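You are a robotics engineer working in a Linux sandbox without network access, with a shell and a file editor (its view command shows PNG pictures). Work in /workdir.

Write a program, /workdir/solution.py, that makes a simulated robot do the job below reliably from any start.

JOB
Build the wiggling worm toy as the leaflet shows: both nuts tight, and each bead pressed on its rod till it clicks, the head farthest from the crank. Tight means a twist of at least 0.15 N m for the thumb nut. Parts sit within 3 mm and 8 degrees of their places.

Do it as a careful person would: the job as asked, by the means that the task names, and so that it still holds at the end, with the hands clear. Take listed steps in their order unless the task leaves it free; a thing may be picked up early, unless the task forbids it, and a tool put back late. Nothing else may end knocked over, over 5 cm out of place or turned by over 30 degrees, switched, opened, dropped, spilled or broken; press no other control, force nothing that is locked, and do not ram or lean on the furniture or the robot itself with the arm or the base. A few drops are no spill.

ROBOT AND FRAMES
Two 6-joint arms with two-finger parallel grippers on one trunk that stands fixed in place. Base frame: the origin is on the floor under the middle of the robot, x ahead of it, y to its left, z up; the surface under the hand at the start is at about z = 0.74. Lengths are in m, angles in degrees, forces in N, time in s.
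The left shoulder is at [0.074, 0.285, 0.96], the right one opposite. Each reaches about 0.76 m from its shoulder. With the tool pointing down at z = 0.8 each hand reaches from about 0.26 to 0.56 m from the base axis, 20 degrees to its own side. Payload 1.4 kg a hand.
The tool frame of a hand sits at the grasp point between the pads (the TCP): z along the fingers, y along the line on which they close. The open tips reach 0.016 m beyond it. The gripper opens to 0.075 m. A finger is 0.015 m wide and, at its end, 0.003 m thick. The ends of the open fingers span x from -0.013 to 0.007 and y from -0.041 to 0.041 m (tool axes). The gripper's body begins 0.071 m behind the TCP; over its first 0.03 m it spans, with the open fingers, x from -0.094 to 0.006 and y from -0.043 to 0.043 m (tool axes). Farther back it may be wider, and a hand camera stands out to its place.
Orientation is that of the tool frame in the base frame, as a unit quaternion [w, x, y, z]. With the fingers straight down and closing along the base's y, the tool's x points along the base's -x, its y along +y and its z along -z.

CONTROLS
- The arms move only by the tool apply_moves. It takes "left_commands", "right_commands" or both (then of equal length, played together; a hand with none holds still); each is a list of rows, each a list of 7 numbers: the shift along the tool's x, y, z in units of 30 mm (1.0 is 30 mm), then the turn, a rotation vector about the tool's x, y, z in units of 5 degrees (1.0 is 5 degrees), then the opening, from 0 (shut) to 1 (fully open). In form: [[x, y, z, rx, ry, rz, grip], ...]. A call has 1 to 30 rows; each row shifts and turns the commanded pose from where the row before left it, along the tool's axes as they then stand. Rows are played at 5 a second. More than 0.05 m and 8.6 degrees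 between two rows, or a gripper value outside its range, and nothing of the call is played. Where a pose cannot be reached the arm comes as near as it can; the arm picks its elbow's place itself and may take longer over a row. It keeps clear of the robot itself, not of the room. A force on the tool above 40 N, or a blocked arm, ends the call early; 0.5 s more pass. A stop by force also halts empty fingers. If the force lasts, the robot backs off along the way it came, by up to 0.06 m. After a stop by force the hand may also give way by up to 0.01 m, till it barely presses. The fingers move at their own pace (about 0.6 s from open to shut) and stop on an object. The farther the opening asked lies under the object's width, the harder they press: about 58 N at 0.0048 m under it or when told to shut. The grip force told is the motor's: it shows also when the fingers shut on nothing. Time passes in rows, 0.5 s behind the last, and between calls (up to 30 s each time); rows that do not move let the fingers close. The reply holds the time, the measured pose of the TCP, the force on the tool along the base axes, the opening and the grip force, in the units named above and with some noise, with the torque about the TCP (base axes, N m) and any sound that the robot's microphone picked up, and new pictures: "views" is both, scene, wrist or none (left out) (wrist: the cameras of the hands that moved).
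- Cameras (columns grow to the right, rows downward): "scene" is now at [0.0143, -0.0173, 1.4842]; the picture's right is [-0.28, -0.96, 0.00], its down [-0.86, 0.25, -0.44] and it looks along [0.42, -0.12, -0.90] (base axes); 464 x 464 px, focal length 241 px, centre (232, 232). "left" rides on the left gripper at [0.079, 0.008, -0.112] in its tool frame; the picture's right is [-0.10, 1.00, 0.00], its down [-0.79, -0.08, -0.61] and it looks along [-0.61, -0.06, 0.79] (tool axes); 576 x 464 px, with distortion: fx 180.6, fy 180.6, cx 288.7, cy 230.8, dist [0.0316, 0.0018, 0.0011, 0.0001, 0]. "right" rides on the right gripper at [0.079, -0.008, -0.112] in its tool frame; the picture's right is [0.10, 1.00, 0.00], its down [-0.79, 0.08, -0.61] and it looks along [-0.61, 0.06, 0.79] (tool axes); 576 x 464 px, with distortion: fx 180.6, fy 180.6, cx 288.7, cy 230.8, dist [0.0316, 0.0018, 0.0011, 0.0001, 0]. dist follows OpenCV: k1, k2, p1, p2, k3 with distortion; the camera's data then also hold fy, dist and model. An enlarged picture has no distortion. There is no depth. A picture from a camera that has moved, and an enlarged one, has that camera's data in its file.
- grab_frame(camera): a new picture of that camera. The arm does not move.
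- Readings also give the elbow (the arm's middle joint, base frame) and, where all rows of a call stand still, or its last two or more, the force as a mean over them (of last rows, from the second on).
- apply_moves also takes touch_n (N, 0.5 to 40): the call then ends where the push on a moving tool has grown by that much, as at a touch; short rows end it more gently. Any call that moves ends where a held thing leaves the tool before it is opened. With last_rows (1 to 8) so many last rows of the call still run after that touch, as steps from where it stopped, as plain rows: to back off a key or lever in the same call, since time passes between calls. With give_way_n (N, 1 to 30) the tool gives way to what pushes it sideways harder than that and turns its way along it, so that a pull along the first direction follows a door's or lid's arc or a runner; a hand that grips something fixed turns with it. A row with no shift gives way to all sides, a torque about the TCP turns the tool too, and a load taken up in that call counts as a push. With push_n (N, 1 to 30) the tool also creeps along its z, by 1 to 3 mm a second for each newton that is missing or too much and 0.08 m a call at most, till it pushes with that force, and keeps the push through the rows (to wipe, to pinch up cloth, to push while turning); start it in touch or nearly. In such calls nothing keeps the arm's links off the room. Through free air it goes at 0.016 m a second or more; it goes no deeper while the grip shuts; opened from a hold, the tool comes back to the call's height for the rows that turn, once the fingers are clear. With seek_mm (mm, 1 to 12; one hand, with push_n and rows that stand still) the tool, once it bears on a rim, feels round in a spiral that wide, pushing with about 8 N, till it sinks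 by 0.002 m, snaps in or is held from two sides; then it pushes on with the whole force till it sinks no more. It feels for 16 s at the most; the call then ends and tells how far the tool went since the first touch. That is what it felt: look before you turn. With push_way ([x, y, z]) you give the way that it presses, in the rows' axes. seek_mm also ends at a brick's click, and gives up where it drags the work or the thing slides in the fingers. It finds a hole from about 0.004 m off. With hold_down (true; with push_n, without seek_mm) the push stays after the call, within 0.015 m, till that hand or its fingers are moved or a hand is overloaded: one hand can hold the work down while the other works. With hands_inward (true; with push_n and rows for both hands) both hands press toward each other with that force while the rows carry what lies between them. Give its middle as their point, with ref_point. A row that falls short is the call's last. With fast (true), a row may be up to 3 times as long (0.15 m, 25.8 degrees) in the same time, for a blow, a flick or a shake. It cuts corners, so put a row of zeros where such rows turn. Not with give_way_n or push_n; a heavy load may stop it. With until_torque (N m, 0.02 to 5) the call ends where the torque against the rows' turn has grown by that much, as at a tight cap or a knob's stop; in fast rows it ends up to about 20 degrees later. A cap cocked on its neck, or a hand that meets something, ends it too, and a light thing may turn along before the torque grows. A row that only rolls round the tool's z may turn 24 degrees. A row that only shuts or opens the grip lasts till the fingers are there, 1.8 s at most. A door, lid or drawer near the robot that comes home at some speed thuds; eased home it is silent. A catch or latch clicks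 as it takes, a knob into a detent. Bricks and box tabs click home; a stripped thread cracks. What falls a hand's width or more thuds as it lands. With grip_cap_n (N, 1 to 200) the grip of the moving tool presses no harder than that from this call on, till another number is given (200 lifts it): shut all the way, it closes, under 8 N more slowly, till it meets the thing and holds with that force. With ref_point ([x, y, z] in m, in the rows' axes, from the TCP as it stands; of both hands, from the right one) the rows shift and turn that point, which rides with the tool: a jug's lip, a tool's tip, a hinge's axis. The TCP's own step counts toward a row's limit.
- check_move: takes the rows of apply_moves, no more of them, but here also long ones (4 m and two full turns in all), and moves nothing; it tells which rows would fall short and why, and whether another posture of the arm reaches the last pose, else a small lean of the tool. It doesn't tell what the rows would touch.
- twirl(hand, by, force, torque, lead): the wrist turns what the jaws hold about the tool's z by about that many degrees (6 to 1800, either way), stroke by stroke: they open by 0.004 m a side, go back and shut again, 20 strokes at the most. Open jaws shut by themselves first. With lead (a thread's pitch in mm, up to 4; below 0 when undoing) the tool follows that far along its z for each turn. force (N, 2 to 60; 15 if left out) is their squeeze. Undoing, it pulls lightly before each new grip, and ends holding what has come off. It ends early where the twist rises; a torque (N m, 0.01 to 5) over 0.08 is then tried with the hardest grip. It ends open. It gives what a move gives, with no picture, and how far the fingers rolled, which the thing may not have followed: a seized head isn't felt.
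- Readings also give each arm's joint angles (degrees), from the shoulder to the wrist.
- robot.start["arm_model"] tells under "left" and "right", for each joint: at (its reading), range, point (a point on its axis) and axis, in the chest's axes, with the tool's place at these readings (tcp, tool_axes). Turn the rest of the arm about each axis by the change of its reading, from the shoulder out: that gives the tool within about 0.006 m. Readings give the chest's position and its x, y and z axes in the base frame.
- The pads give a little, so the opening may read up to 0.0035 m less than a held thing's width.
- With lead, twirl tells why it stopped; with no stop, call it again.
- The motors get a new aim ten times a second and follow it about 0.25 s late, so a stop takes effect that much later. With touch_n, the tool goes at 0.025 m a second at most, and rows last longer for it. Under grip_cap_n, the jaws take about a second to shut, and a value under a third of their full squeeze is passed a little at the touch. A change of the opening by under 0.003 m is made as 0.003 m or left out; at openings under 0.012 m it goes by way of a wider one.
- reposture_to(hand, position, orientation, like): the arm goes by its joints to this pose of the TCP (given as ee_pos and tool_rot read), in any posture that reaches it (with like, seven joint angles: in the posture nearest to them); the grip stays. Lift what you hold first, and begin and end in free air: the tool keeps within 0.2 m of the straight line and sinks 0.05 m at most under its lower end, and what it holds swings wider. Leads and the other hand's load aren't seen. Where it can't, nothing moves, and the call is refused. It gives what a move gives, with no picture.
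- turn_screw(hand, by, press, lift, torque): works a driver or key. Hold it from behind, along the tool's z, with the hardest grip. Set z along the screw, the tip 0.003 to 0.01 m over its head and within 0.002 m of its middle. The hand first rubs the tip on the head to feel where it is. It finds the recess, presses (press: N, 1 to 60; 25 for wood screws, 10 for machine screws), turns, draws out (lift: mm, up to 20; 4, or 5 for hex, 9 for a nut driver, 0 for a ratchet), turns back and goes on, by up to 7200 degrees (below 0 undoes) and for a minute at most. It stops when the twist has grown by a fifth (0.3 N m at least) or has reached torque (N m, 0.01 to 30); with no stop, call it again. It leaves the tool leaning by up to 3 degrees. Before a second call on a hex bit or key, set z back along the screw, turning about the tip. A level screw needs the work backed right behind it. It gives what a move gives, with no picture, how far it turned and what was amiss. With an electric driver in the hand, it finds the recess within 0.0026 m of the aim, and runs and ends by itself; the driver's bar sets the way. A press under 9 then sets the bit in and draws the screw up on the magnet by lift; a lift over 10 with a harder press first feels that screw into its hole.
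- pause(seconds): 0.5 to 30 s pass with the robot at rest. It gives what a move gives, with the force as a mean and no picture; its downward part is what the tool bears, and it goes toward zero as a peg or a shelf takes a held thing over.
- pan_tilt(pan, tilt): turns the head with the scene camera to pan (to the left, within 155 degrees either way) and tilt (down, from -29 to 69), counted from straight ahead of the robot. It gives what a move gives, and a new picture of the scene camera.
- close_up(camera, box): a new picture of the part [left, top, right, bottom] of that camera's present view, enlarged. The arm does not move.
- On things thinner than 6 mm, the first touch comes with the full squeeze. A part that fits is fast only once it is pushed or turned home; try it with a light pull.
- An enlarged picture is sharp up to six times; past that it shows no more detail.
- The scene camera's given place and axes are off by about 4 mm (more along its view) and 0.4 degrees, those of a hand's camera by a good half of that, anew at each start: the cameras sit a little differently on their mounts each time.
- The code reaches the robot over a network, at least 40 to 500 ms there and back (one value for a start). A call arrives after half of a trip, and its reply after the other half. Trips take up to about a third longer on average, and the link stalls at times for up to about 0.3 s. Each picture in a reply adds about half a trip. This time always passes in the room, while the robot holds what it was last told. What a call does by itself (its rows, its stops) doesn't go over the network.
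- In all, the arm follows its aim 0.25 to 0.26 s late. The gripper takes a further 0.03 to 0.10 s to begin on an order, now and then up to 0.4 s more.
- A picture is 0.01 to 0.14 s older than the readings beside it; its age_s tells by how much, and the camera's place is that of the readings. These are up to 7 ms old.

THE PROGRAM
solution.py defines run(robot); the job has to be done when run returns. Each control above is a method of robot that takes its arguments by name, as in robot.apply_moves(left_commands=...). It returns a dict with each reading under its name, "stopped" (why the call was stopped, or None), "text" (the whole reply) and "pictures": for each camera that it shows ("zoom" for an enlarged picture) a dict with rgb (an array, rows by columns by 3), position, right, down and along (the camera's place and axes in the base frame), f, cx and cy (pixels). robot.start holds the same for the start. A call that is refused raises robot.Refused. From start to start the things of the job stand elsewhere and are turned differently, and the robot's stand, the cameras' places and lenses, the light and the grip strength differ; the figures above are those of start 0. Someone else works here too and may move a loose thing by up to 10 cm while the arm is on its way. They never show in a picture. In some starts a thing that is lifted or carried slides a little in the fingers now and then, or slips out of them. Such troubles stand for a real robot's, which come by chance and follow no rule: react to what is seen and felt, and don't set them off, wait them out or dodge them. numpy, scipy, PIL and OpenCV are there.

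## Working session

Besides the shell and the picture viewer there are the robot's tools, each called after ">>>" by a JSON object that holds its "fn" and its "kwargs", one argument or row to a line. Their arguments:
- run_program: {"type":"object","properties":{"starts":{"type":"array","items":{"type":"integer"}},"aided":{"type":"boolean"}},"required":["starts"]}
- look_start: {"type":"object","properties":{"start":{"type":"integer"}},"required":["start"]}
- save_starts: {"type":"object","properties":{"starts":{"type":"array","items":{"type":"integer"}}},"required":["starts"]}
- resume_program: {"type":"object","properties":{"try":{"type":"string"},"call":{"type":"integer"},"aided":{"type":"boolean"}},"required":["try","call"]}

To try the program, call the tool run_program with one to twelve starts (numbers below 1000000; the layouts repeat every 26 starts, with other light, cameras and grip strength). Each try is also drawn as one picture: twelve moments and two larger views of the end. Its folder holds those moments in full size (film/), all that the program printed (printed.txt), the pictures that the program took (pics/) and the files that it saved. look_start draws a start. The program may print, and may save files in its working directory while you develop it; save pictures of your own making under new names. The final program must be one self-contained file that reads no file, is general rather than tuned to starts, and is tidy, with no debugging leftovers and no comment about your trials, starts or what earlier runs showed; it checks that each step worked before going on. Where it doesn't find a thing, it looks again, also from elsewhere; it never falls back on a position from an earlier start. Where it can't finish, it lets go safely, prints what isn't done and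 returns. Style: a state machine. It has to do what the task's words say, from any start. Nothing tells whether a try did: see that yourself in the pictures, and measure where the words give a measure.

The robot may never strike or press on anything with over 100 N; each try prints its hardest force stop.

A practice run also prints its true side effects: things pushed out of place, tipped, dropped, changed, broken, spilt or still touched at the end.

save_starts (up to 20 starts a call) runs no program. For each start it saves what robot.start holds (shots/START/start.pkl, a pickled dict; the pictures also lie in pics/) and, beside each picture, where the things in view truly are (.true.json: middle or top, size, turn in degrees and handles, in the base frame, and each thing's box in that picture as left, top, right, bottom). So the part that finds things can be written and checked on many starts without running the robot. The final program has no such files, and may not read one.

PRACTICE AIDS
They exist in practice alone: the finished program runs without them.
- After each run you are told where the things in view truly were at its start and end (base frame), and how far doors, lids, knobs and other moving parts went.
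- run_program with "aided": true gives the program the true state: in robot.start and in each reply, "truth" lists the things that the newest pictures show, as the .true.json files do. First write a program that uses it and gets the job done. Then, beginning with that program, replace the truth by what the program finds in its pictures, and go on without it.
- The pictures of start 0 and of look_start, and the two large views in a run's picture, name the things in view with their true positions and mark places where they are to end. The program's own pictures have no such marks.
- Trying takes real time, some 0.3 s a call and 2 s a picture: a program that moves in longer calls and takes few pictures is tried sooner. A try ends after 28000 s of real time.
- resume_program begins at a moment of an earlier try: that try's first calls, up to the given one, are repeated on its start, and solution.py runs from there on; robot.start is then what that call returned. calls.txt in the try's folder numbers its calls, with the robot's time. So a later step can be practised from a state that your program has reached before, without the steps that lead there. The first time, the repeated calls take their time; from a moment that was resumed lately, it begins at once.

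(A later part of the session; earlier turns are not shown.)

```bash
cd /workdir && cat src/job.py | sed -n 1,520p
```

```text
# ---------------------------------------------------------------- the job
NAMES = {"card": "grass card", "bar": "guide bar", "nut": "thumb nut {}", "rod": "push rod {}",
         "grey": "grey bead on rod {}", "blue": "blue bead on rod {}", "head": "head on rod {}"}
# The points of a part that have to meet their holes, slots or pins.
KEYS = {"card": [mm(0, 118, 0), mm(0, -118, 0)], "bar": [vec(0, y, -BAR_HALF[2]) for y in STUD_Y],
        "nut": [-NUT_HALF * EZ], "rod": [-ROD_HALF * EZ], **{kind: [-BEAD_FLAT * EZ] for kind in BEADS}}
ZOOM = {"card": 0.12, "bar": 0.12, "nut": 0.06, "rod": 0.12, **{kind: 0.06 for kind in BEADS}}
PROUD = {"card": 0.0, "bar": 0.0, "nut": 0.006, "rod": 0.0, **{kind: 0.001 for kind in BEADS}}  # before it is fastened
SOCKETS = {"card": HOLDER[1][2] - CARD_START[2], "rod": RACK[1][2]}  # how deep they stand in the holder and the rack
OFFSETS = 0.001 * np.array([0 * EX, 0 * EX, -EX, 0 * EX, EX, EY, -EY])
NOOKS = np.array([mm(x, y, 0) for x in (-140, 75) for y in (-440, -260, -80, 100, 290)] + [mm(200, -330, 0)])
MOST_TRIES, MOST_TROUBLES = 24, 30
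BEARING = 8.0  # N with which a hand keeps the toy from turning along with a nut
LIGHT = 4

State = enum.Enum("State", "SURVEY CALIBRATE CHOOSE SEARCH EXAMINE APPROACH TAKE INSERT SET_DOWN RELEASE "
                           "SCREW TIGHTEN PRESS INSPECT ALIGN FACE RECOVER GIVE_UP DONE")


class Fitting:
    """The way of a held part down into a seat. seat() gives its pose there and how far above that it first touches."""

    def __init__(self, arm, seat, goal):
        self.arm, self.seat, self.kind, self.tilts = arm, seat, arm.held.kind, [3, -6, 9, -12, 6]
        home, self.entry = seat()
        self.spin = Pose(home.R.T @ goal.R)
        self.keys = self.spin.inv() @ np.array(KEYS[self.kind])

    def goal(self):
        return self.seat()[0] @ self.spin

    def above(self, height, shift=0 * EZ, yaw=0.0):
        """Pose of the hand that holds the part so high above its first touch."""
        return self.goal().turned(turn(EZ, yaw)).shifted((self.entry + height) * EZ + shift) @ self.arm.in_hand.inv()

    def misses(self):
        return self.arm.load @ self.keys - self.goal() @ self.keys

    def depth(self):
        return max(self.entry - self.misses()[:, 2].max() - 0.001, 0)

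    def is_in(self, within):
        log("   miss", *self.misses() * 1e3, "entry", self.entry * 1e3)  # DEV
        return self.misses()[:, 2].max() < PROUD[self.kind] + within

    def feel_in(self, offset):
        """Sets the part down lightly, rubs it toward its hole whenever it doesn't sink, and follows it down."""
        arm, points = self.arm, self.arm.in_hand @ self.keys
        lead, yaw = offset + 0.0005 * unit((arm.chain.base - arm.tool.p) * (1, 1, 0)), 0.0
        arm.settle(self.above(0.003, lead), 0.002, points, 1)
        arm.look()
        arm.settle(self.above(0.003, lead), 0.0009, points, 3)
        log("   hover", *self.misses() * 1e3)  # DEV
        arm.move(self.above(-0.004, lead), 0.015, free=False)
        rubs, reached = 2 if self.kind in BEADS else 6, 0.0
        while not self.is_in(0.0012):
            misses, depth = self.misses(), self.depth()
            height = max(-0.004 - min(4 * depth, depth + 0.014), PROUD[self.kind] - self.entry - 0.003)
            if depth > reached + 0.001:
                lead, offset, yaw, reached = 0 * EZ, 0 * EZ, 0.0, depth
                arm.move(self.above(height), 0.025, free=False)
                continue
            if rubs == 0:
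                break
            lead = np.clip(lead - 0.8 * (misses.mean(0) - offset), -0.004, 0.004) * (1, 1, 0)
            if len(misses) > 1:
                yaw = np.clip(yaw - 0.8 * heading(arm.load @ self.goal().inv()), -1.5, 1.5)
            ways = [lead + 0.002 * R[:, 0] for R in ROUND[::4]] + [lead]
            arm.follow([arm.angles(self.above(height, way, yaw)) for way in ways], free=False)
            rubs -= 1
            if rubs % 2:
                arm.look()
        return self.is_in(0.005)

    def lay(self):
        """Sets the part down on level ground. Tells whether it has got there."""
        self.arm.settle(self.above(0.004), 0.0015, tries=2)
        self.arm.look()
        self.arm.move(self.above(-0.002), 0.015, free=False)
        log("   down", *self.misses() * 1e3)  # DEV
        return self.misses()[:, 2].mean() < 0.005

    def withdraw(self):
        """Draws the part straight up. A rod that was wedged is held aslant, and is tried at another slant next."""
        arm, depth = self.arm, self.depth()
        arm.move(arm.tool.shifted((depth + STAND_OFF[self.kind]) * EZ), 0.04)
        if self.kind == "rod" and 0.002 < depth < 0.018 and self.tilts:
            arm.in_hand = arm.in_hand.turned(turn(EY, self.tilts.pop(0)), arm.in_hand @ self.keys[0])


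class Job:
    """The state machine. Each state has a method of its name, which gives the next state."""

    def __init__(self, robot):
        self.arms = [Arm(robot, side) for side in ("left", "right")]
        self.head, self.bench = Head(robot, self.arms), None
        self.todo, self.tries, self.flaws = list(STEPS), collections.Counter(), []
        self.arm, self.part, self.plan, self.stroke = self.arms[0], None, None, None
        self.troubles = (Slipped, Hindered, robot.Refused, np.linalg.LinAlgError)

    def run(self, state=State.SURVEY):
        while state is not State.DONE:
            state = dev_hook(self, state)  # DEV
            try:
                state = getattr(self, state.name.lower())()
            except self.troubles as trouble:
                print(f"{state.name.lower()}: {trouble}")
                log("TROUBLE", repr(trouble))  # DEV
                state = State.DONE if state is State.GIVE_UP else State.RECOVER

    # ---- helpers
    def room(self, *without, margin=0.0):
        return self.bench.room(self.arm.held, *without, margin=margin) if self.bench else Room()

    def try_again(self, what, most):
        self.tries[what] += 1
        return self.tries[what] <= most

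    def step_done(self):
        self.todo.pop(0)
        return State.CHOOSE

    def park(self, *arms):
        for arm in arms:
            if arm.tool.gap(arm.rest)[0] > 0.03:
                arm.travel(self.room(), arm.rest)

    def use(self, arm):
        self.park(*(other for other in self.arms if other is not arm))
        self.arm = arm

    def view_from(self, point, tools, costs):
        """Brings an open hand to the best of some poses to see a point from. Tells whether it can get to one."""
        costs = costs + 8 * self.bench.hidden_share(point, tools @ self.arm.mount.p)
        for _ in range(3):
            arm, tool = best_pose(self.arms, self.room(margin=0.007), tools, costs, 0.056, 0.02)
            if arm is None:
                break
            self.use(arm)
            if arm.route(self.room(), tool) is not None:
                arm.travel(self.room(), tool, 0.056)
                return True
            costs = np.where(np.linalg.norm(tools.R - tool.R, axis=(1, 2)) < 0.6, np.inf, costs)
        return False

    def view_place(self, kind, place):
        point = self.bench.home(kind, place)[0].p * (1, 1, 0) + (MAT_Z + 0.14) * EZ
        return self.view_from(point, *all_round(point + mm(-30, 0, 40), 25))

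    def toy_view(self):
        view = self.head.zoom(self.bench.toy @ mm(0, 0, 70), 0.35)
        self.head.follow_mat(view)
        return view

    def watch_toy(self):
        """Views from the working hand and from the head, by which the hand and the toy are followed."""
        views = [self.toy_view(), self.arm.look()][::-1]
        if self.arm.held:
            self.arm.held.pose = self.arm.load
        if not self.bench.track_toy(views):
            raise Hindered("the toy isn't seen where it was")
        return views

    def measure_load(self, views):
        """Measures how the held part sits in the fingers."""
        arm, part = self.arm, self.arm.held
        long = part.kind in ("card", "bar")
        views = views + [arm.zoom(arm.tool @ PAD if long else arm.load.p, ZOOM[part.kind])]
        part.pose = arm.load
        tilt = (1, 3, 1) if long else (1, 1, 0) if part.kind == "rod" else (1, 3, 4)
        in_pads = dict(axes=arm.tool.R, pivot=arm.tool @ PAD if long else None)
        fit = self.bench.fit(views, part.kind, arm.load, FINE, mm(1.5, 0.7, 1), tilt, **in_pads)
        guesses = [arm.load]
        if fit.share < 0.7:
            guesses += self.bench.seek(views, part.kind, arm.load, mm(12, 1, 12), (0, 15, 0), **in_pads)
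        slid = max((self.bench.fit(views, part.kind, guess, reaches, mm(6, 1, 6), (1, 8, 2), **in_pads)
                    for guess, reaches in zip(guesses, (WIDE, FINE, FINE))), key=lambda f: f.share)
        log("   in hand", fit.x[:3] * 1e3, np.degrees(fit.x[3:6]) if len(fit.x) > 4 else "", fit.x[-1], fit.share, fit.count, slid.share)  # DEV
        fit = slid if slid.share > max(fit.share + 0.08, 0.5) and slid.count > fit.count + 7 else fit
        dbg("hand_" + part.kind, views, fit, pose=fit.pose, tool=arm.tool, toy=self.bench.toy)  # DEV
        if fit.share > 0.35:
            part.pose, arm.in_hand = fit.pose, arm.tool.inv() @ fit.pose

    def let_go(self):
        """Opens the fingers a little and lifts them off the part."""
        arm = self.arm
        if arm.held:
            arm.held.pose, arm.held = arm.load, None
        arm.grip(min(arm.width + 0.008, JAWS))
        arm.move(backed(arm.tool, LIFT), 0.05)

    def still_lies(self, views):
        """Whether the chosen part lies where it was seen. If it is gone, it is looked for round about.
        Where the hand can't see it from above, it gets one try by feel before that."""
        bench, part, before = self.bench, self.part, self.part.pose
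        if not bench.confirm(views, part):
            views = [views[0], self.head.zoom(before.p, 0.34)]
            if not bench.confirm(views[1:], part):
                hidden = not any(bench.shows(view, part) for view in views)
                if hidden and not part.bad_grips:
                    return True
                bench.parts.remove(part)
                bench.update(views[:1], [part.kind], before.p, 0.13)
                bench.empty_spots += [before.p] * (part.kind in ROUND_KINDS and not hidden)
                return False
        return before.gap(part.pose)[0] < 0.008 and angle(before.R[:, 2], part.pose.R[:, 2]) < 8

    def sits(self, part):
        """Looks at a fitted part, and tells whether it is at its place."""
        bench, views = self.bench, self.watch_toy()
        if part.kind not in ("card", "bar"):
            views.append(self.arm.zoom(part.pose.p + 0.02 * (part.kind == "rod") * EZ, ZOOM[part.kind]))
        return bench.confirm(views, part) and bench.is_home(part, PROUD[part.kind])

    def arrived(self, kind, place):
        """Looks whether a part has got to its place, and notes it there if so."""
        bench = self.bench
        part = Part(kind, bench.home(kind, place)[0].shifted(PROUD[kind] * EZ), place)
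        if not self.sits(part):
            return False
        if kind == "bar":
            part.pose = bench.home(kind, place)[0]
        bench.parts.append(part)
        self.part = part
        return True

    # ---- finding the work
    def survey(self):
        """Finds the toy's frame, the mat's grid and the parts from the head."""
        head = self.head
        self.park(*self.arms)
        for pan, tilt in ((0, 57), (-15, 62), (15, 62), (0, 45), (-35, 50), (35, 50)):
            head.turn(pan, tilt)
            along = head.pose.R[:, 2]
            whole = head.zoom(head.pose.p + along * (MAT_Z - head.pose.p[2]) / along[2], 0.9)
            toy = rough_toy(whole)
            if toy is None:
                continue
            views = [head.zoom(toy @ vec(x, y, 0), 0.36) for x in (-0.11, 0.1) for y in (-0.3, -0.06, 0.18)]
            mat = head.locate(views, find_mat(views, toy.p))
            toy = mat and rough_toy(head.place(whole))
            fit = toy and Bench(toy).fit(views, "frame", toy, np.r_[mm(10, 8), ROUGH], mm(10, 10, 0), (0, 0, 3))
            if fit and fit.share > 0.3:
                break
        else:
            raise Hindered("the toy's frame is nowhere to be seen")
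        self.bench = Bench(fit.pose)
        for arm in self.arms:
            arm.mat = mat
        self.bench.update(views, NAMES)
        for part in self.bench.parts:
            part.maybe_tipped &= bool(self.bench.floor_under(part.pose.p, 0.003) < MAT_Z)
        log("site", fit.pose.p * 1e3, heading(fit.pose), fit.share, self.bench.missing())  # DEV
        dbg("survey", views, toy=fit.pose, pts=[p.pose.p for p in self.bench.parts])  # DEV
        return State.CALIBRATE

    def calibrate(self):
        """Lets each hand see the mat from a few poses, to learn how its readings are off."""
        for arm in self.arms:
            sign = arm.chain.sign
            for y, z, yaw, pitch in ((-170, 200, 0, 15), (-100, 150, 60, 25), (-30, 140, 20, 35),
                                     (-60, 190, 40, 10), (-120, 170, 25, 25)):
                if not arm.is_calibrated:
                    self.use(arm)
                    arm.travel(self.room(), self.bench.site @ Pose(tool_axes(sign * yaw, pitch), mm(-75, sign * y, z)))
                    arm.look()
                    if arm.fingers_seen < 0.6:
                        arm.find_fingers()
            if not arm.is_calibrated:
                raise Hindered(f"the {arm.side} hand doesn't see the mat or its fingers")
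        return State.SEARCH if self.bench.missing() else State.CHOOSE

    def choose(self):
        """Picks the next step, the part for it and the grip."""
        if not self.todo:
            return State.INSPECT
        arms, bench, (kind, place) = self.arms, self.bench, self.todo[0]
        if not self.try_again((kind, place), MOST_TRIES):
            return State.GIVE_UP
        if self.part and self.part not in bench.parts and self.part.kind in bench.missing():
            return State.SEARCH
        self.part, loose = bench.fitted(kind, place), bench.loose(kind)
        if self.part:
            return State.SCREW if kind == "nut" else State.PRESS if kind in BEADS else self.step_done()
        plans = {part: best_plan(arms, bench, part, place) for part in loose if bench.is_ready(part)}
        if kind in ROUND_KINDS and not any(plans.values()):
            plans = {part: best_rest(arms, bench, part, place) for part in loose if not part.maybe_tipped}
        if any(plans.values()):
            self.part, self.plan = min((pair for pair in plans.items() if pair[1]), key=lambda pair: pair[1].cost)
            return State.APPROACH
        self.part = next((part for part in loose if part.maybe_tipped), None)
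        return State.EXAMINE if self.part else State.SEARCH

    def search(self):
        """Looks for missing parts: at the next step's place, from the head, then with the hands, first where
        one was last seen. If none is missing but none can be taken, it looks for the loose ones anew."""
        bench, (kind, place) = self.bench, self.todo[0]
        if not self.try_again(("search", kind, place), 6):
            return State.GIVE_UP
        near, self.part = self.part.pose.p if self.part else bench.site @ NOOKS[1], None
        if not bench.missing():
            bench.parts = [part for part in bench.parts if part.place is not None or part.kind not in ROUND_KINDS + (kind,)]
        elif kind in bench.missing() and self.tries["insert", kind, place] and not bench.fitted(kind, place):
            if self.view_place(kind, place) and self.arrived(kind, place):
                return State.CHOOSE
        self.park(*self.arms)
        bench.track_toy([self.toy_view()])
        views = [self.head.zoom(bench.site @ vec(x, y, 0), 0.34) for x in (-0.11, 0.12) for y in (-0.42, -0.2, 0.02, 0.24)]
        bench.update(views, bench.missing())
        dbg("search", views, toy=bench.toy, pts=[p.pose.p for p in bench.parts])  # DEV
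        spots = [vec(*near[:2], MAT_Z), *bench.site @ NOOKS]
        while spots and bench.missing():
            near = spots.pop(int(np.argmin([norm(spot - near) for spot in spots])))
            if self.view_from(near, *all_round(near + 0.16 * EZ, 10)):
                view = self.arm.look()
                bench.update([view], bench.missing())
                dbg("sweep", view, toy=bench.toy, pts=[p.pose.p for p in bench.parts])  # DEV
        if bench.missing():
            bench.empty_spots.clear()
        log("   missing", bench.missing())  # DEV
        return State.CHOOSE

    def examine(self):
        """Looks at a bead from several sides till its hole shows, or its low middle tells that it stands on its flat."""
        bench, bead = self.bench, self.part
        tools, costs = all_round(bead.pose.p + 0.01 * EZ, 36, mm(-22, 0, 44))
        eyes = tools @ self.arm.mount.p - bead.pose.p
        eyes /= np.linalg.norm(eyes, axis=1, keepdims=True)
        expected = [-bead.pose.R[:, 2]] * 200 if bead.pose.R[2, 2] < 0.7 else []
        unseen, pose, close, height = np.vstack([spread_ways(300)[40:]] + expected), None, [], BEAD_FLAT
        for _ in range(4):
            news = np.sum(eyes @ unseen.T > 0.35, 1)
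            if not self.view_from(bead.pose.p, tools, np.where(news > 5, 0.3 * costs - 5 * news / (news.max() + 1), np.inf)):
                break
            views = [self.arm.look(), self.arm.zoom(bead.pose.p, ZOOM[bead.kind])]
            fit = bench.fit(views[1:], bead.kind, bead.pose, WIDE, 0.004)
            if fit.share < 0.42 and not self.still_lies(views):
                return State.CHOOSE
            dbg("examine", views[1], fit, pose=fit.pose, toy=bench.toy)  # DEV
            pose, unseen = pose_by_hole(views[1], fit.pose.p), unseen[~shown(views[1], bead.pose.p, unseen, 0.35)]
            if views[0].located:
                close.append(views[1])
            if len(close) > 1:
                middle = bench.fit(close, bead.kind, bead.pose, WIDE, 0.004).pose.p
                height = middle[2] - bench.floor_under(middle)
            if pose or height < BEAD_FLAT:
                break
        if pose is None:
            pose = Pose(swing(-EZ, unseen.sum(0)) if height > BEAD_FLAT + 0.0003 else None)
        bead.pose, bead.maybe_tipped = Pose(pose.R, bead.pose.p), False
        log("   tilt", angle(bead.pose.R[:, 2], EZ), "unseen", len(unseen), "height", height * 1e3, truth_near(bead.pose.p))  # DEV
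        return State.CHOOSE

    # ---- fitting a part
    def gape(self):
        """The opening that just clears the chosen part. The card may stand aslant between the fingers."""
        aslant = abs(self.plan.tool.R[:, 1] @ self.part.pose.R[:, 2]) if self.part.kind == "card" else 0
        return self.plan.width + 2 * CARD_HEIGHT * aslant

    def approach(self):
        """Brings the open hand over the part and checks that it still lies there, with nothing new beside it."""
        plan, part, bench = self.plan, self.part, self.bench
        self.use(plan.arm)
        log("   plan", plan.arm.side, plan.cost, "at", bench.toy.inv() @ part.pose.p * 1e3, plan.arm.angles(plan.tool).round(), "pitch", np.degrees(np.arcsin(-plan.tool.R[2, :2])), "" if plan.is_home else (bench.site.inv() @ plan.goal.p * 1e3, round(angle(plan.goal.R[:, 2], EZ))))  # DEV
        above, wide = backed(plan.tool, LIFT), min(self.gape() + 0.026, JAWS)
        roomy = self.arm.clearance(self.room(), stacked([above]), wide)[0] > 0.005
        self.arm.travel(self.room(), above, wide if roomy else self.gape() + 0.012)
        views, before, known = [self.arm.look(), self.arm.zoom(plan.tool @ PAD, ZOOM[part.kind])], part.pose, len(bench.parts)
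        if not self.still_lies(views):
            return State.CHOOSE
        tipped = part.kind in BEADS and pose_by_hole(views[1], part.pose.p)
        bench.update(views[:1], ROUND_KINDS, plan.tool.p, 0.07)
        if len(bench.parts) > known or (tipped and angle(tipped.R[:, 2], before.R[:, 2]) > 8):
            part.pose = tipped or part.pose
            return State.CHOOSE
        moved = Pose(None, part.pose.p - before.p) if part.kind == "card" else part.pose @ before.inv()
        self.plan = plan._replace(tool=moved @ plan.tool)
        return State.TAKE

    def take(self):
        """Grips the part and lifts it."""
        arm, plan, part = self.arm, self.plan, self.part
        aslant = part.kind == "card" and abs(angle(plan.tool.R[:, 1], EZ) - 90) > CARD_PLAY - 2
        arm.opening = self.gape() + 0.012
        arm.settle(backed(plan.tool, 0.02), 0.002, tries=2)
        arm.move(backed(plan.tool, 0.004), 0.04)
        view = arm.look()
        if part.kind in ("card", "bar") and not self.still_lies([view]):
            arm.move(backed(plan.tool, LIFT))
            return State.CHOOSE
        if arm.settle(plan.tool, 0.001, tries=3) > (0.006 if aslant else 0.003):
            arm.move(backed(plan.tool, LIFT))
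            raise Hindered("something is in the fingers' way")
        arm.grip(0, LIGHT if aslant else 15 if part.kind == "card" else 200)
        log("   gripped", arm.width * 1e3, (arm.tool.p - plan.tool.p) * 1e3, arm.reply[arm.side + "_gripper_force"])  # DEV
        if not 0.9 * plan.width - 0.0017 < arm.width < 1.1 * plan.width + (0.008 if aslant else 0.0003):
            raise Hindered("the fingers missed the part")
        in_hand = arm.tool.inv() @ plan.tool @ plan.in_hand
        arm.held, arm.in_hand = part, Pose(plan.in_hand.R, in_hand.p * (1, 0, 1))
        if aslant:
            self.lever_out()
        else:
            arm.move(backed(plan.tool, LIFT), 0.04)
        if part.kind == "card":
            arm.grip(0)
        self.measure_load([arm.look()])
        return State.INSERT if plan.is_home else State.SET_DOWN

    def lever_out(self):
        """Levers a card that is pinched aslant, and so binds in its holder, up over its far corner."""
        arm, tool, card = self.arm, self.plan.tool, self.plan.tool @ self.plan.in_hand
        side = np.sign((card.inv() @ tool.p)[1])
        tipped = tool.turned(turn(card.R[:, 0], 8 * side), card @ (-side * KEYS["card"][0]))
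        for rise in (0.015, 0.03, 0.045):
            arm.move(backed(tipped, rise), 0.02, free=False)
            log("   lever", (arm.tool.p - tool.p) * 1e3, (backed(tipped, rise).p - tool.p) * 1e3, arm.width * 1e3, arm.reply[arm.side + "_gripper_force"], arm.force)  # DEV
            if arm.tool.p[2] > tool.p[2] + 0.03 and arm.width < 1.3 * self.plan.width:
                return
        arm.move(tool, 0.03, free=False)
        self.let_go()
        raise Hindered("the card sticks in its holder")

    def insert(self):
        """Carries the part to its place and feels it in."""
        arm, bench, (kind, place) = self.arm, self.bench, self.todo[0]
        self.tries["insert", kind, place] += 1
        as_held = Grips(stacked([arm.tool]), stacked([arm.in_hand]), self.plan.width, vec(0))
        plan = best_way_home(arm, self.room(), bench, self.part, place, as_held) or self.plan
        fitting = Fitting(arm, lambda: bench.home(kind, place), plan.goal)
        rod = bench.fitted("rod", place) if kind in BEADS else None
        afar = [self.head.zoom(rod.pose.p, 0.2)] if rod else []
        arm.travel(self.room(), fitting.above(STAND_OFF[kind]))
        arm.sounds = ""
        for offset in OFFSETS:
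            views = self.watch_toy()
            self.measure_load(views)
            if rod:
                bench.confirm((afar or views[1:]) + [views[0], arm.zoom(rod.pose @ (0.03 * EZ), 0.09)], rod)
            afar = []
            if fitting.feel_in(offset):
                self.measure_load(self.watch_toy())
                if fitting.is_in(0.003) and np.abs(fitting.misses()[:, :2]).max() < (0.008 if rod else 0.005):
                    return State.RELEASE
            fitting.withdraw()
        raise Hindered("the part doesn't go in")

    def release(self):
        """Lets go of the part and sees whether it sits at its place."""
        self.let_go()
        self.bench.parts.remove(self.part)
        if not self.arrived(*self.todo[0]):
            raise Hindered("the part isn't seen at its place")
        return self.step_done() if self.part.kind in BEADS and self.arm.heard_snap else State.CHOOSE

    def set_down(self):
        """Lays the part where the plan has it. The card and a rod go back into what they stood in."""
        arm, part, there = self.arm, self.part, self.plan.goal
        fitting = Fitting(arm, lambda: (there, SOCKETS.get(part.kind, 0.0)), there)
        arm.travel(self.room(), backed(there @ arm.in_hand.inv(), LIFT))
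        for offset in 2 * OFFSETS[1:]:
            self.measure_load([arm.look()])
            if fitting.feel_in(offset) if part.kind in SOCKETS else fitting.lay():
                self.let_go()
                part.maybe_tipped, part.bad_grips = part.kind in BEADS, part.bad_grips[-2:]
                part.pose.p[2], self.tries["set down"] = there.p[2], 0
                return State.CHOOSE
            fitting.withdraw()
        raise Hindered("the part can't be set down")

    # ---- fastening it
    def reach_round(self, part, point, width, span):
        """Brings open fingers round a fitted part, at the upper end of a stroke that turns it."""
        self.stroke = best_stroke(self.arms, self.room(part), point, width, span)
        if self.stroke is None:
            raise Hindered("no hand can turn the part")
        log("   stroke", self.stroke.arm.side, self.stroke[1:])  # DEV
        self.use(self.stroke.arm)
        self.arm.travel(self.room(), backed(self.stroke.pose(point, self.stroke.high), LIFT), width)

    def slack(self):
        """How far the nut stands above the bar."""
        return self.part.pose.p[2] - self.bench.home("nut", self.part.place)[0].p[2]

    def nut_grip(self):
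        return self.bench.home("nut", self.part.place)[0].p + (self.slack() + 0.003) * EZ

    def screw(self):
        """Runs a nut down its stud with a light grip."""
        nut, width = self.part, THICKNESS["nut"] + 0.011
        self.reach_round(nut, self.nut_grip(), width, 120)
        arm, stroke = self.arm, self.stroke
        self.sits(nut)
        arm.move(stroke.pose(self.nut_grip(), stroke.high), 0.04)
        fresh = abs(self.slack() - PROUD["nut"]) < 0.001
        left = 360 * PROUD["nut"] / LEAD - 45 if fresh else 360 * (self.slack() - 0.0007) / LEAD
        for k in range(80):
            end = max(stroke.low, stroke.high - left)
            if stroke.high - end < 20:
                return State.TIGHTEN
            arm.grip(0, 6)
            free = stroke.sweep(self.nut_grip(), stroke.high, end, free=False, until_torque=0.15)
            arm.grip(width)
            nut.pose = nut.pose.shifted((end - stroke.high) / 360 * LEAD * EZ)
            if k % 3 == 0 or left < 400 or not free:
                self.sits(nut)
            left = np.clip(left - (stroke.high - end), *(360 * (self.slack() + vec(-0.001, 0.0007)) / LEAD))
            log("   stroke left", left, "slack", self.slack() * 1e3, free)  # DEV
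            stroke.sweep(self.nut_grip(), end, stroke.high)
            left = left if free or self.slack() > 0.001 else 0
        raise Hindered("the nut doesn't run down")

    def tighten(self):
        """Turns the nut on with a hard grip, bearing down on it, till the twist is well over what is asked."""
        arm, bench, stroke, twists = self.arm, self.bench, self.stroke, [0.0, 0.0]
        for _ in range(10):
            arm.look()
            arm.settle(stroke.pose(self.nut_grip(), stroke.high))
            arm.grip(0)
```

```bash
cd /workdir && cat src/job.py | sed -n 520,700p; cat src/plan.py
```

```text
            arm.grip(0)
            self.watch_toy()
            yaw, first = stroke.high, heading(bench.toy)
            arm.push([stroke.pose(self.nut_grip(), yaw)] * 4, BEARING)
            while yaw > stroke.low:
                yaw -= 7 if len(twists) > 4 and max(twists[-3:]) < 0.12 else 3
                arm.push([stroke.pose(self.nut_grip(), yaw)], BEARING, wait=5)
                twists.append((arm.moment + np.cross(arm.tool.p - self.nut_grip(), arm.force))[2])
                most = np.mean(sorted(twists)[-2:])
                dragged = not bench.track_toy([self.toy_view()]) or wrap(first - heading(bench.toy)) > 1.0
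                log("   twist", yaw, twists[-1], "dragged", wrap(first - heading(bench.toy)), "width", arm.width * 1e3, "hand", heading(arm.tool), arm.force, arm.reply[arm.side + "_gripper_force"], "true", truth_now(arm, self.nut_grip()))  # DEV
                if most > 0.28 or dragged:
                    arm.push([arm.tool] * 4, 0)
                    self.let_go()
                    if self.sits(self.part) and most > 0.24 and self.slack() < 0.0015:
                        return self.step_done()
                    raise Hindered("the nut isn't tight yet")
            arm.push([arm.tool] * 4, 0)
            arm.grip(THICKNESS["nut"] + 0.011)
            self.sits(self.part)
            stroke.sweep(self.nut_grip(), yaw, stroke.high)
        raise Hindered("the nut doesn't get tight")

    def bear_on(self, bead, forces, enough):
        """Bears down on a bead with one force after the other till a test says that it is enough.
        Tells whether the bead is at its place afterwards."""
        arm, tool = best_pose(self.arms, self.room(bead), *presses(bead.pose.p), STRADDLE, 0.02)
        if arm is None:
            raise Hindered("no hand can press the bead")
        self.use(arm)
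        log("   press", arm.side, arm.angles(tool).round(), "pitch", np.degrees(np.arcsin(-tool.R[2, :2])))  # DEV
        arm.sounds, before = "", bead.pose.p
        arm.travel(self.room(), tool.shifted(0.015 * EZ), STRADDLE)
        self.sits(bead)
        tool = tool.shifted(bead.pose.p - before)
        arm.settle(tool.shifted(0.003 * EZ), 0.001, [CRADLE], 3)
        arm.move(tool.shifted(-0.001 * EZ), 0.015, free=False)
        lead = 0 * EZ
        for force in forces:
            arm.push([tool.shifted((arm.tool.p - tool.p) * EZ + lead)] * 2, force, CRADLE, 1)
            off = arm.tool @ CRADLE - tool @ CRADLE
            lead = np.clip(lead - 0.5 * off, -0.003, 0.003) * (1, 1, 0)
            if enough() or norm(off[:2]) > 0.009 or off[2] < -0.018:
                break
        log("   pressed", force, tool.R.T @ off * 1e3, arm.force, arm.width * 1e3, arm.sounds)  # DEV
        arm.push([tool.shifted((arm.tool.p - tool.p) * EZ)] * 4, 0, CRADLE, 1)
        arm.move(tool.shifted(0.02 * EZ), 0.04)
        self.bench.track_cams(self.watch_toy())
        return self.sits(bead)

    def press(self):
        """Presses a bead on its rod, harder and harder, till it clicks."""
        if not self.bear_on(self.part, (4, *range(8, 35, 2)), lambda: self.arm.heard_snap) and not self.arm.heard_snap:
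            self.bench.parts.remove(self.part)
            raise Hindered("the bead isn't on its rod")
        if not self.arm.heard_snap:
            if self.try_again(("press", self.part.place), 2):
                raise Hindered("the bead doesn't click")
            self.flaws.append(f"no click was heard from the bead on rod {self.part.place + 1}")
        return self.step_done()

    # ---- ending
    def inspect(self):
        """With the hands clear, sees whether all parts sit, the camshaft stands as it did and the head looks ahead."""
        bench = self.bench
        self.park(*self.arms)
        views = [self.head.zoom(bench.toy @ mm(0, y, 90), 0.24) for y in (-70, 70)]
        bench.track_toy(views)
        bench.track_cams(views)
        doubtful = [step for step in STEPS if not (bench.confirm(views, bench.fitted(*step)) and bench.is_home(bench.fitted(*step)))]
        face = pose_by_eyes(views[1], bench.fitted("head", 0).pose.p)
        self.gaze = heading(bench.toy.inv() @ face) if face else 180
        log("   inspect", doubtful, "phase", bench.phase, "face", self.gaze, "sway", vec(*(norm((bench.toy.inv() @ p.pose.p)[:2] - (0, ROD_Y[p.place])) * 1e3 for p in bench.parts if p.kind in BEADS and p.place is not None)), "toy", (bench.site.inv() @ bench.toy).p * 1e3, heading(bench.site.inv() @ bench.toy))  # DEV
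        dbg("inspect", views, toy=bench.toy, pts=[p.pose.p for p in bench.parts])  # DEV
        if abs(bench.phase) > 12 and self.try_again("align", 8):
            return State.ALIGN
        if abs(self.gaze) > 4.5 and self.try_again("face", 3):
            return State.FACE
        if abs(self.gaze) > 8:
            self.flaws.append("the head isn't seen to look ahead")
        for kind, place in doubtful:
            if not (self.view_place(kind, place) and self.sits(bench.fitted(kind, place))):
                self.flaws.append(f"the {NAMES[kind].format(place + 1)} isn't seen at its place")
        self.park(*self.arms)
        print("Not sure to be done: " + "; ".join(self.flaws) if self.flaws else "The toy is built.")
        return State.DONE

    def align(self):
        """Turns the camshaft back, where pressing has turned it, by bearing on a bead whose cam stands aside."""
        bench, side = self.bench, np.sign(self.bench.phase)
        sixths = max(int((abs(bench.phase) - 12) // 60), 0)

        def enough():
            bench.track_cams([self.arm.look(), self.toy_view()])
            return wrap(side * bench.phase - 60 * sixths) < 7

        self.bear_on(next(part for part in bench.parts if part.kind in BEADS and part.place == 3 + side * (1 - sixths)),
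                     (4, *range(8, 30)), enough)
        return State.INSPECT

    def face(self):
        """Turns the head with its rod, stroke by stroke, till the eyes look ahead."""
        bench, head, width = self.bench, self.bench.fitted("head", 0), 2 * BEAD_R + 0.008
        self.reach_round(head, head.pose.p, width, 60)
        arm, stroke, span = self.arm, self.stroke, self.stroke.high - self.stroke.low
        for _ in range(24):
            views = self.watch_toy() + [arm.zoom(head.pose.p, ZOOM["head"])]
            bench.confirm(views, head)
            face = pose_by_eyes(views[2], head.pose.p)
            self.gaze = heading(bench.toy.inv() @ face) if face else self.gaze
            log("   face", bool(face), self.gaze)  # DEV
            if abs(self.gaze) < 2.5:
                break
            start, end = (stroke.low + stroke.high + np.clip(self.gaze, -span, span) * vec(1, -1)) / 2
            self.gaze += end - start
            arm.move(backed(stroke.pose(head.pose.p, start), LIFT))
            arm.settle(stroke.pose(head.pose.p, start), 0.0012, tries=3)
            arm.grip(0, 15)
            stroke.sweep(head.pose.p, start, end, free=False)
            arm.grip(width)
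            arm.move(backed(stroke.pose(head.pose.p, end), LIFT))
        return State.INSPECT

    def recover(self):
        """After a slip or a hindrance: frees the hand and takes up the work again."""
        arm = self.arm
        if not self.bench or not all(hand.is_calibrated for hand in self.arms):
            return State.SURVEY if self.try_again("survey", 2) else State.GIVE_UP
        if self.plan and self.part:
            self.part.bad_grips.append(self.plan.tool.R)
        if arm.has_lost_load:
            log("   slipped at", self.bench.toy.inv() @ arm.load.p * 1e3)  # DEV
            arm.held.pose = arm.load
            self.bench.parts.remove(arm.held)
            arm.held = None
            dbg("slipped", [arm.look(), self.toy_view()], toy=self.bench.toy, pose=self.part.pose)  # DEV
        if arm.held and self.plan.is_home and self.try_again(("go on", self.part), 1):
            return State.INSERT
        if arm.held:
            spot = arm.held.kind in ROUND_KINDS and nearest_rest(arm, self.bench, self.plan.goal.R)
            self.plan = self.plan._replace(goal=spot or self.plan.tool @ self.plan.in_hand, is_home=False)
            return State.SET_DOWN if self.try_again("set down", 4) else State.GIVE_UP
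        if not self.try_again("troubles", MOST_TROUBLES):
            return State.GIVE_UP
        if arm.opening == 0:
            self.let_go()
        self.park(*self.arms)
        self.bench.track_toy([self.toy_view()])
        return State.CHOOSE

    def give_up(self):
        """Tells what isn't done, lowers a held part on to what is under it and draws the hands back."""
        print("Not done:", ", ".join(NAMES[kind].format(place + 1) for kind, place in self.todo) or "the last check")
        arm = self.arm
        if arm.held and not arm.has_lost_load:
            way = stacked(arm.tool.shifted(-drop * EZ) for drop in np.arange(0, 0.4, 0.002))
            arm.move(way[np.argmax(arm.gaps(self.room(), way) < 0.001)], 0.04, free=False)
            self.let_go()
        arm.held = None
        self.park(*self.arms)
        return State.DONE


def run(robot):
    if dev_run(robot):  # DEV
        return  # DEV
    Job(robot).run()


# ---------------------------------------------------------------- choosing a grip
Grips = collections.namedtuple("Grips", "tools in_hand width costs")
Plan = collections.namedtuple("Plan", "arm tool in_hand width goal is_home cost")
ROUND = [turn(EZ, a) for a in range(0, 360, 15)]
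LIFT = 0.032
STRADDLE, CRADLE = 0.02, mm(0.75, 0, 25.8)  # opening of fingertips that press on a bead, and its middle in the tool's axes
STAND_OFF = {"card": 0.012, "bar": 0.012, "nut": 0.012, "rod": 0.012, **{kind: 0.022 for kind in BEADS}}


def holds(part):
    """Where a part may be pinched, in its own axes: thickness, and a list of (point, closing line, cost)."""
    up = part.pose.R[2]
    if part.kind == "card":
        return 0.003, [(vec(0, k * TOOTH, 0.026), s * EX, 0.4 * abs(k)) for k in range(-3, 4) for s in (1, -1)]
    if part.kind == "bar":
        way = EX if abs(up[2]) > abs(up[0]) else EZ
        return 2 * BAR_HALF @ way, [(0.015 * k * EY, s * way, 0.5 * abs(k)) for k in range(-2, 3) for s in (1, -1)]
    if part.kind == "nut":
        return 0.025, [(0 * EZ, R[:, 0], 0.0) for R in ROUND[1::2]]
    if part.kind == "rod" and abs(up[2]) > 0.9:
        return 2 * ROD_R, [(0.025 * np.sign(up[2]) * EZ, R[:, 0], 0.0) for R in ROUND]
    if part.kind == "rod":
        return 2 * ROD_R, [(z * EZ, s * unit(np.cross(up, EZ)), 0.0) for z in mm(20, -20) for s in (1, -1)]
    ways = [(part.pose.R.T @ R @ turn(EY, lean)[:, 0], abs(lean) / 15) for R in ROUND for lean in (0, 10, -10, 20, -20)]
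    return 2 * BEAD_R, [(0 * EZ, way, cost + abs(way[2])) for way, cost in ways if abs(way[2]) < 0.65]


def grips(bench, part):
    """All poses of a hand that take a part; the fingertips stay just off the mat."""
    width, places = holds(part)
    pitches = np.arange(-32, 70, 6)
    pitched = stacked(Pose(turn(EY, -pitch)) @ Pose(None, -PAD) for pitch in pitches)
    leans = {"card": range(-20, 21, 2), "bar": (0, 6, -6)}.get(part.kind, (0,))
    slant = angle(part.pose.R[:, 0], EZ) - 90 if part.kind == "card" else 0
    level, gripped, costs = [], [], []
    for (point, way, cost), lean in itertools.product(places, leans):
        pose = part.pose @ Pose().turned(turn(EY, lean - slant), mm(0, 0, 5))
        y = pose.R @ way
        if abs(y[2]) < 0.6:
            z = unit(y[2] * y - EZ)
            level.append(Pose(np.c_[np.cross(y, z), y, z], pose @ point))
            gripped.append(pose)
            costs.append(cost + abs(lean) / 5 + max(abs(lean) - CARD_PLAY, 0) / 8)
    i, k = np.indices((len(level), len(pitches))).reshape(2, -1)
    tools = stacked(level)[i] @ pitched[k]
    tips = tools @ [(x, s * (width / 2 + 0.005), z) for x, _, z in FINGER_FACE for s in (1, -1)]
    rise = np.max(bench.floor_under(tips, -0.003) - tips[..., 2] + 0.0015, 1, initial=0)
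    tools, keep = tools.shifted(np.outer(rise, EZ)), rise < 0.0065
    costs = np.array(costs)[i] + ((pitches[k] - 22) / 35) ** 2
    for R in part.bad_grips:
        costs += 2 * np.exp(-4 * np.sum((tools.R - R) ** 2, (1, 2)))
    return Grips(tools[keep], (tools.inv() @ stacked(gripped)[i])[keep], width, costs[keep])


def easiest(arm, room, tools, costs, width, rise, to_beat=np.inf):
    """Cost and index of the easiest of many poses of a hand, each of which has a cost of its own."""
    bounds, best = costs + (arm.strain(tools) + arm.strain(backed(tools, rise))) / 2, (to_beat, None)
    order = np.argsort(bounds)
    for first in range(0, len(order), 300):
        some = order[first:first + 300]
        if bounds[some[0]] >= best[0]:
            break
        totals = costs[some] + arm.effort(room, tools[some], width, rise)
        if totals.min() < best[0]:
            best = totals.min(), some[np.argmin(totals)]
    return best


def best_way_home(arm, room, bench, part, place, options, to_beat=np.inf):
    """The easiest pair of a grip and a pose in which a part is right at its place, or None."""
    home, entry = bench.home(part.kind, place)
    spins = ROUND[:1] if part.kind in ("card", "bar") else ROUND
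    if part.kind in ("nut", "rod", "bar") and part.pose.R[2, 2] < 0.6:
        spins = spins + [R @ DOWN for R in spins]
    goals = home @ stacked(map(Pose, spins))
    i, k = np.nonzero(np.isfinite(options.costs[:, None] + np.zeros(len(spins))))
    tools = goals[k] @ options.in_hand.inv()[i]
    costs = options.costs[i] + (tools.R[:, 2, 1] / 0.25) ** 2 + 10 * np.maximum(tools.R[:, 2, 2] + 0.45, 0)
    cost, n = easiest(arm, room, tools, costs, options.width + 0.003, entry + STAND_OFF[part.kind], to_beat)
    if n is None:
        return None
    return Plan(arm, options.tools[i[n]], options.in_hand[i[n]], options.width, goals[k[n]], True, cost)


def arm_grips(arm, room, bench, part, options):
    """The grips with what they cost an arm, which has to get to them and to see the part before it takes it."""
    costs = options.costs + arm.effort(room, options.tools, options.width + 0.012, LIFT)
    live = np.isfinite(costs)
    eyes = backed(options.tools[live], LIFT) @ arm.mount.p
    costs[live] += 4 * bench.hidden_share(part.pose @ BULK[part.kind][0], eyes, part)
    return options._replace(costs=costs)


def best_plan(arms, bench, part, place, *gone):
    """The easiest way to take a part and bring it to its place, or None."""
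    room, options, best = bench.room(part, *gone), grips(bench, part), None
    for arm in arms:
        to_beat = best.cost if best else np.inf
        taking = arm_grips(arm, room, bench, part, options)
        best = best_way_home(arm, room, bench, part, place, taking, to_beat) or best
    return best


def pinch(point, yaw, pitch, pad=PAD):
    """Pose of a hand whose pads are at a point."""
    return Pose(tool_axes(yaw, pitch), point) @ Pose(None, -pad)


class Stroke(collections.namedtuple("Stroke", "arm pitch low high")):
    """The yaws between which an arm can turn something about the vertical."""

    def pose(self, point, yaw):
        return pinch(point, yaw, self.pitch)

    def sweep(self, point, start, end, **options):
        yaws = np.linspace(start, end, int(abs(end - start) / 8.1) + 2)[1:]
        return self.arm.follow(self.arm.angles(self.pose(point, yaws)), **options)


def best_stroke(arms, room, point, width, span):
    """How to turn something at a point about the vertical, by a span (degrees) at a time if there is room."""
    yaws, best = np.arange(-270, 271, 10), (np.inf, None)
    for arm, pitch in itertools.product(arms, range(4, 65, 6)):
        efforts = arm.effort(room, pinch(point, yaws, pitch), width, LIFT)
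        for n in range(2, int(span / 10) + 3):
            worst = np.lib.stride_tricks.sliding_window_view(efforts, n + 1).max(1)
            cost, i = worst.min() + ((pitch - 22) / 35) ** 2 + max(span - 10 * n, 0) / 15, np.argmin(worst)
            if cost < best[0]:
                best = cost, Stroke(arm, pitch, yaws[i], yaws[i + n])
    return best[1]


def best_pose(arms, room, tools, costs, width, rise):
    """The arm and the pose, out of many with their costs, that is easiest to get to; or two Nones."""
    best = (np.inf, None, None)
    for arm in arms:
        swings = np.linalg.norm(tools.R - arm.tool.R, axis=(1, 2))
        way = 3 * np.linalg.norm(tools.p - arm.tool.p, axis=1) + 0.4 * swings
        cost, n = easiest(arm, room, tools, costs + way, width, rise, best[0])
        best = best if n is None else (cost, arm, tools[n])
    return best[1:]


def all_round(point, best_pitch, pad=PAD):
    """Poses of a hand from all sides of a point, and costs for their being steeper or flatter than is best."""
    yaws, pitches = combinations(range(0, 360, 15), range(-14, 65, 6))
    return pinch(point, yaws, pitches, pad), ((pitches - best_pitch) / 25) ** 2


def presses(point):
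    """Poses of a hand whose fingertips' ends lie level on a bead at a point, like two rails, and their costs."""
    yaws, pitches, leans = combinations(range(0, 360, 15), (-3, 0, 3, 6), range(-32, 33, 4))
    return Pose(tool_axes(yaws, pitches, leans), point) @ Pose(None, -CRADLE), (pitches / 4) ** 2 + (leans / 18) ** 2


def free_spots(bench, part):
    """Free spots of the mat for a round part's middle."""
    spots = bench.site @ stacked(Pose(None, mm(x, y, 0)) for x in range(-155, 86, 60) for y in range(-290, 161, 50))
    berth = np.vstack([np.c_[ring(0.012 * EZ, EZ, r, 12)[:, :3], [0.01] * 12] for r in (0.012, 0.032)])
    free = bench.room(part).clearance(moved_balls(spots, berth)) > 0.001
    return spots.p[free] + (NUT_HALF if part.kind == "nut" else BEAD_FLAT) * EZ


def nearest_rest(arm, bench, R):
    """The easiest pose in which to lay a held round part on a free spot, tilted as R is; or None."""
    goals = stacked(Pose(spin @ R, point) for point in free_spots(bench, arm.held) for spin in ROUND)
    tool = best_pose([arm], bench.room(arm.held), goals @ arm.in_hand.inv(), 0.0, arm.width + 0.012, LIFT)[1]
    return tool and tool @ arm.in_hand


def best_rest(arms, bench, part, place):
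    """The easiest way to move a round part to a spot from where it is handy for its place, or None.
    A bead that can't be stood up in one go is left on its side, where the hand has room to tip it further."""
    room, options, best = bench.room(part), grips(bench, part), None
    points, tipped = free_spots(bench, part), angle(part.pose.R[:, 2], EZ)
    plans = [best_plan(arms, bench, Part(part.kind, Pose(None, point)), place, part) for point in points]
    points, onward = np.repeat(points, len(ROUND), 0), np.repeat([plan.cost if plan else 10 for plan in plans], len(ROUND))
    stable = vec(*(tilt for tilt in BEAD_RESTS if tilt <= max(tipped - 20, 0)))

    def at_spots(pitch):
        R = np.resize(ROUND, (len(points), 3, 3)) @ tool_axes(0, pitch)
        return Pose(R, np.maximum(points, (-9, -9, MAT_Z + 0.011))) @ Pose(None, -PAD)

    for arm in arms:
        taking, costs, width = arm_grips(arm, room, bench, part, options).costs, onward, options.width + 0.012
        if tipped > 100:
            costs = np.minimum(sum(arm.effort(room, at_spots(pitch), width, LIFT) for pitch in (-26, 44)), 10)
        for pitch in range(-32, 57, 4):
            cost, n = easiest(arm, room, at_spots(pitch), costs, width, LIFT)
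            if n is None:
                continue
            R = at_spots(pitch).R[n] @ options.in_hand.R
            tilts = np.degrees(np.arccos(np.clip(R[:, 2, 2:], -1, 1)))
            totals = cost + taking + np.min(((tilts - stable) / 7) ** 2 + stable / 8, 1)
            i = np.argmin(totals)
            if totals[i] < (best.cost if best else np.inf):
                goal = Pose(R[i], points[n] + 0.001 * (tilts[i] > 5) * EZ)
                best = Plan(arm, options.tools[i], options.in_hand[i], options.width, goal, False, totals[i])
    return best
```

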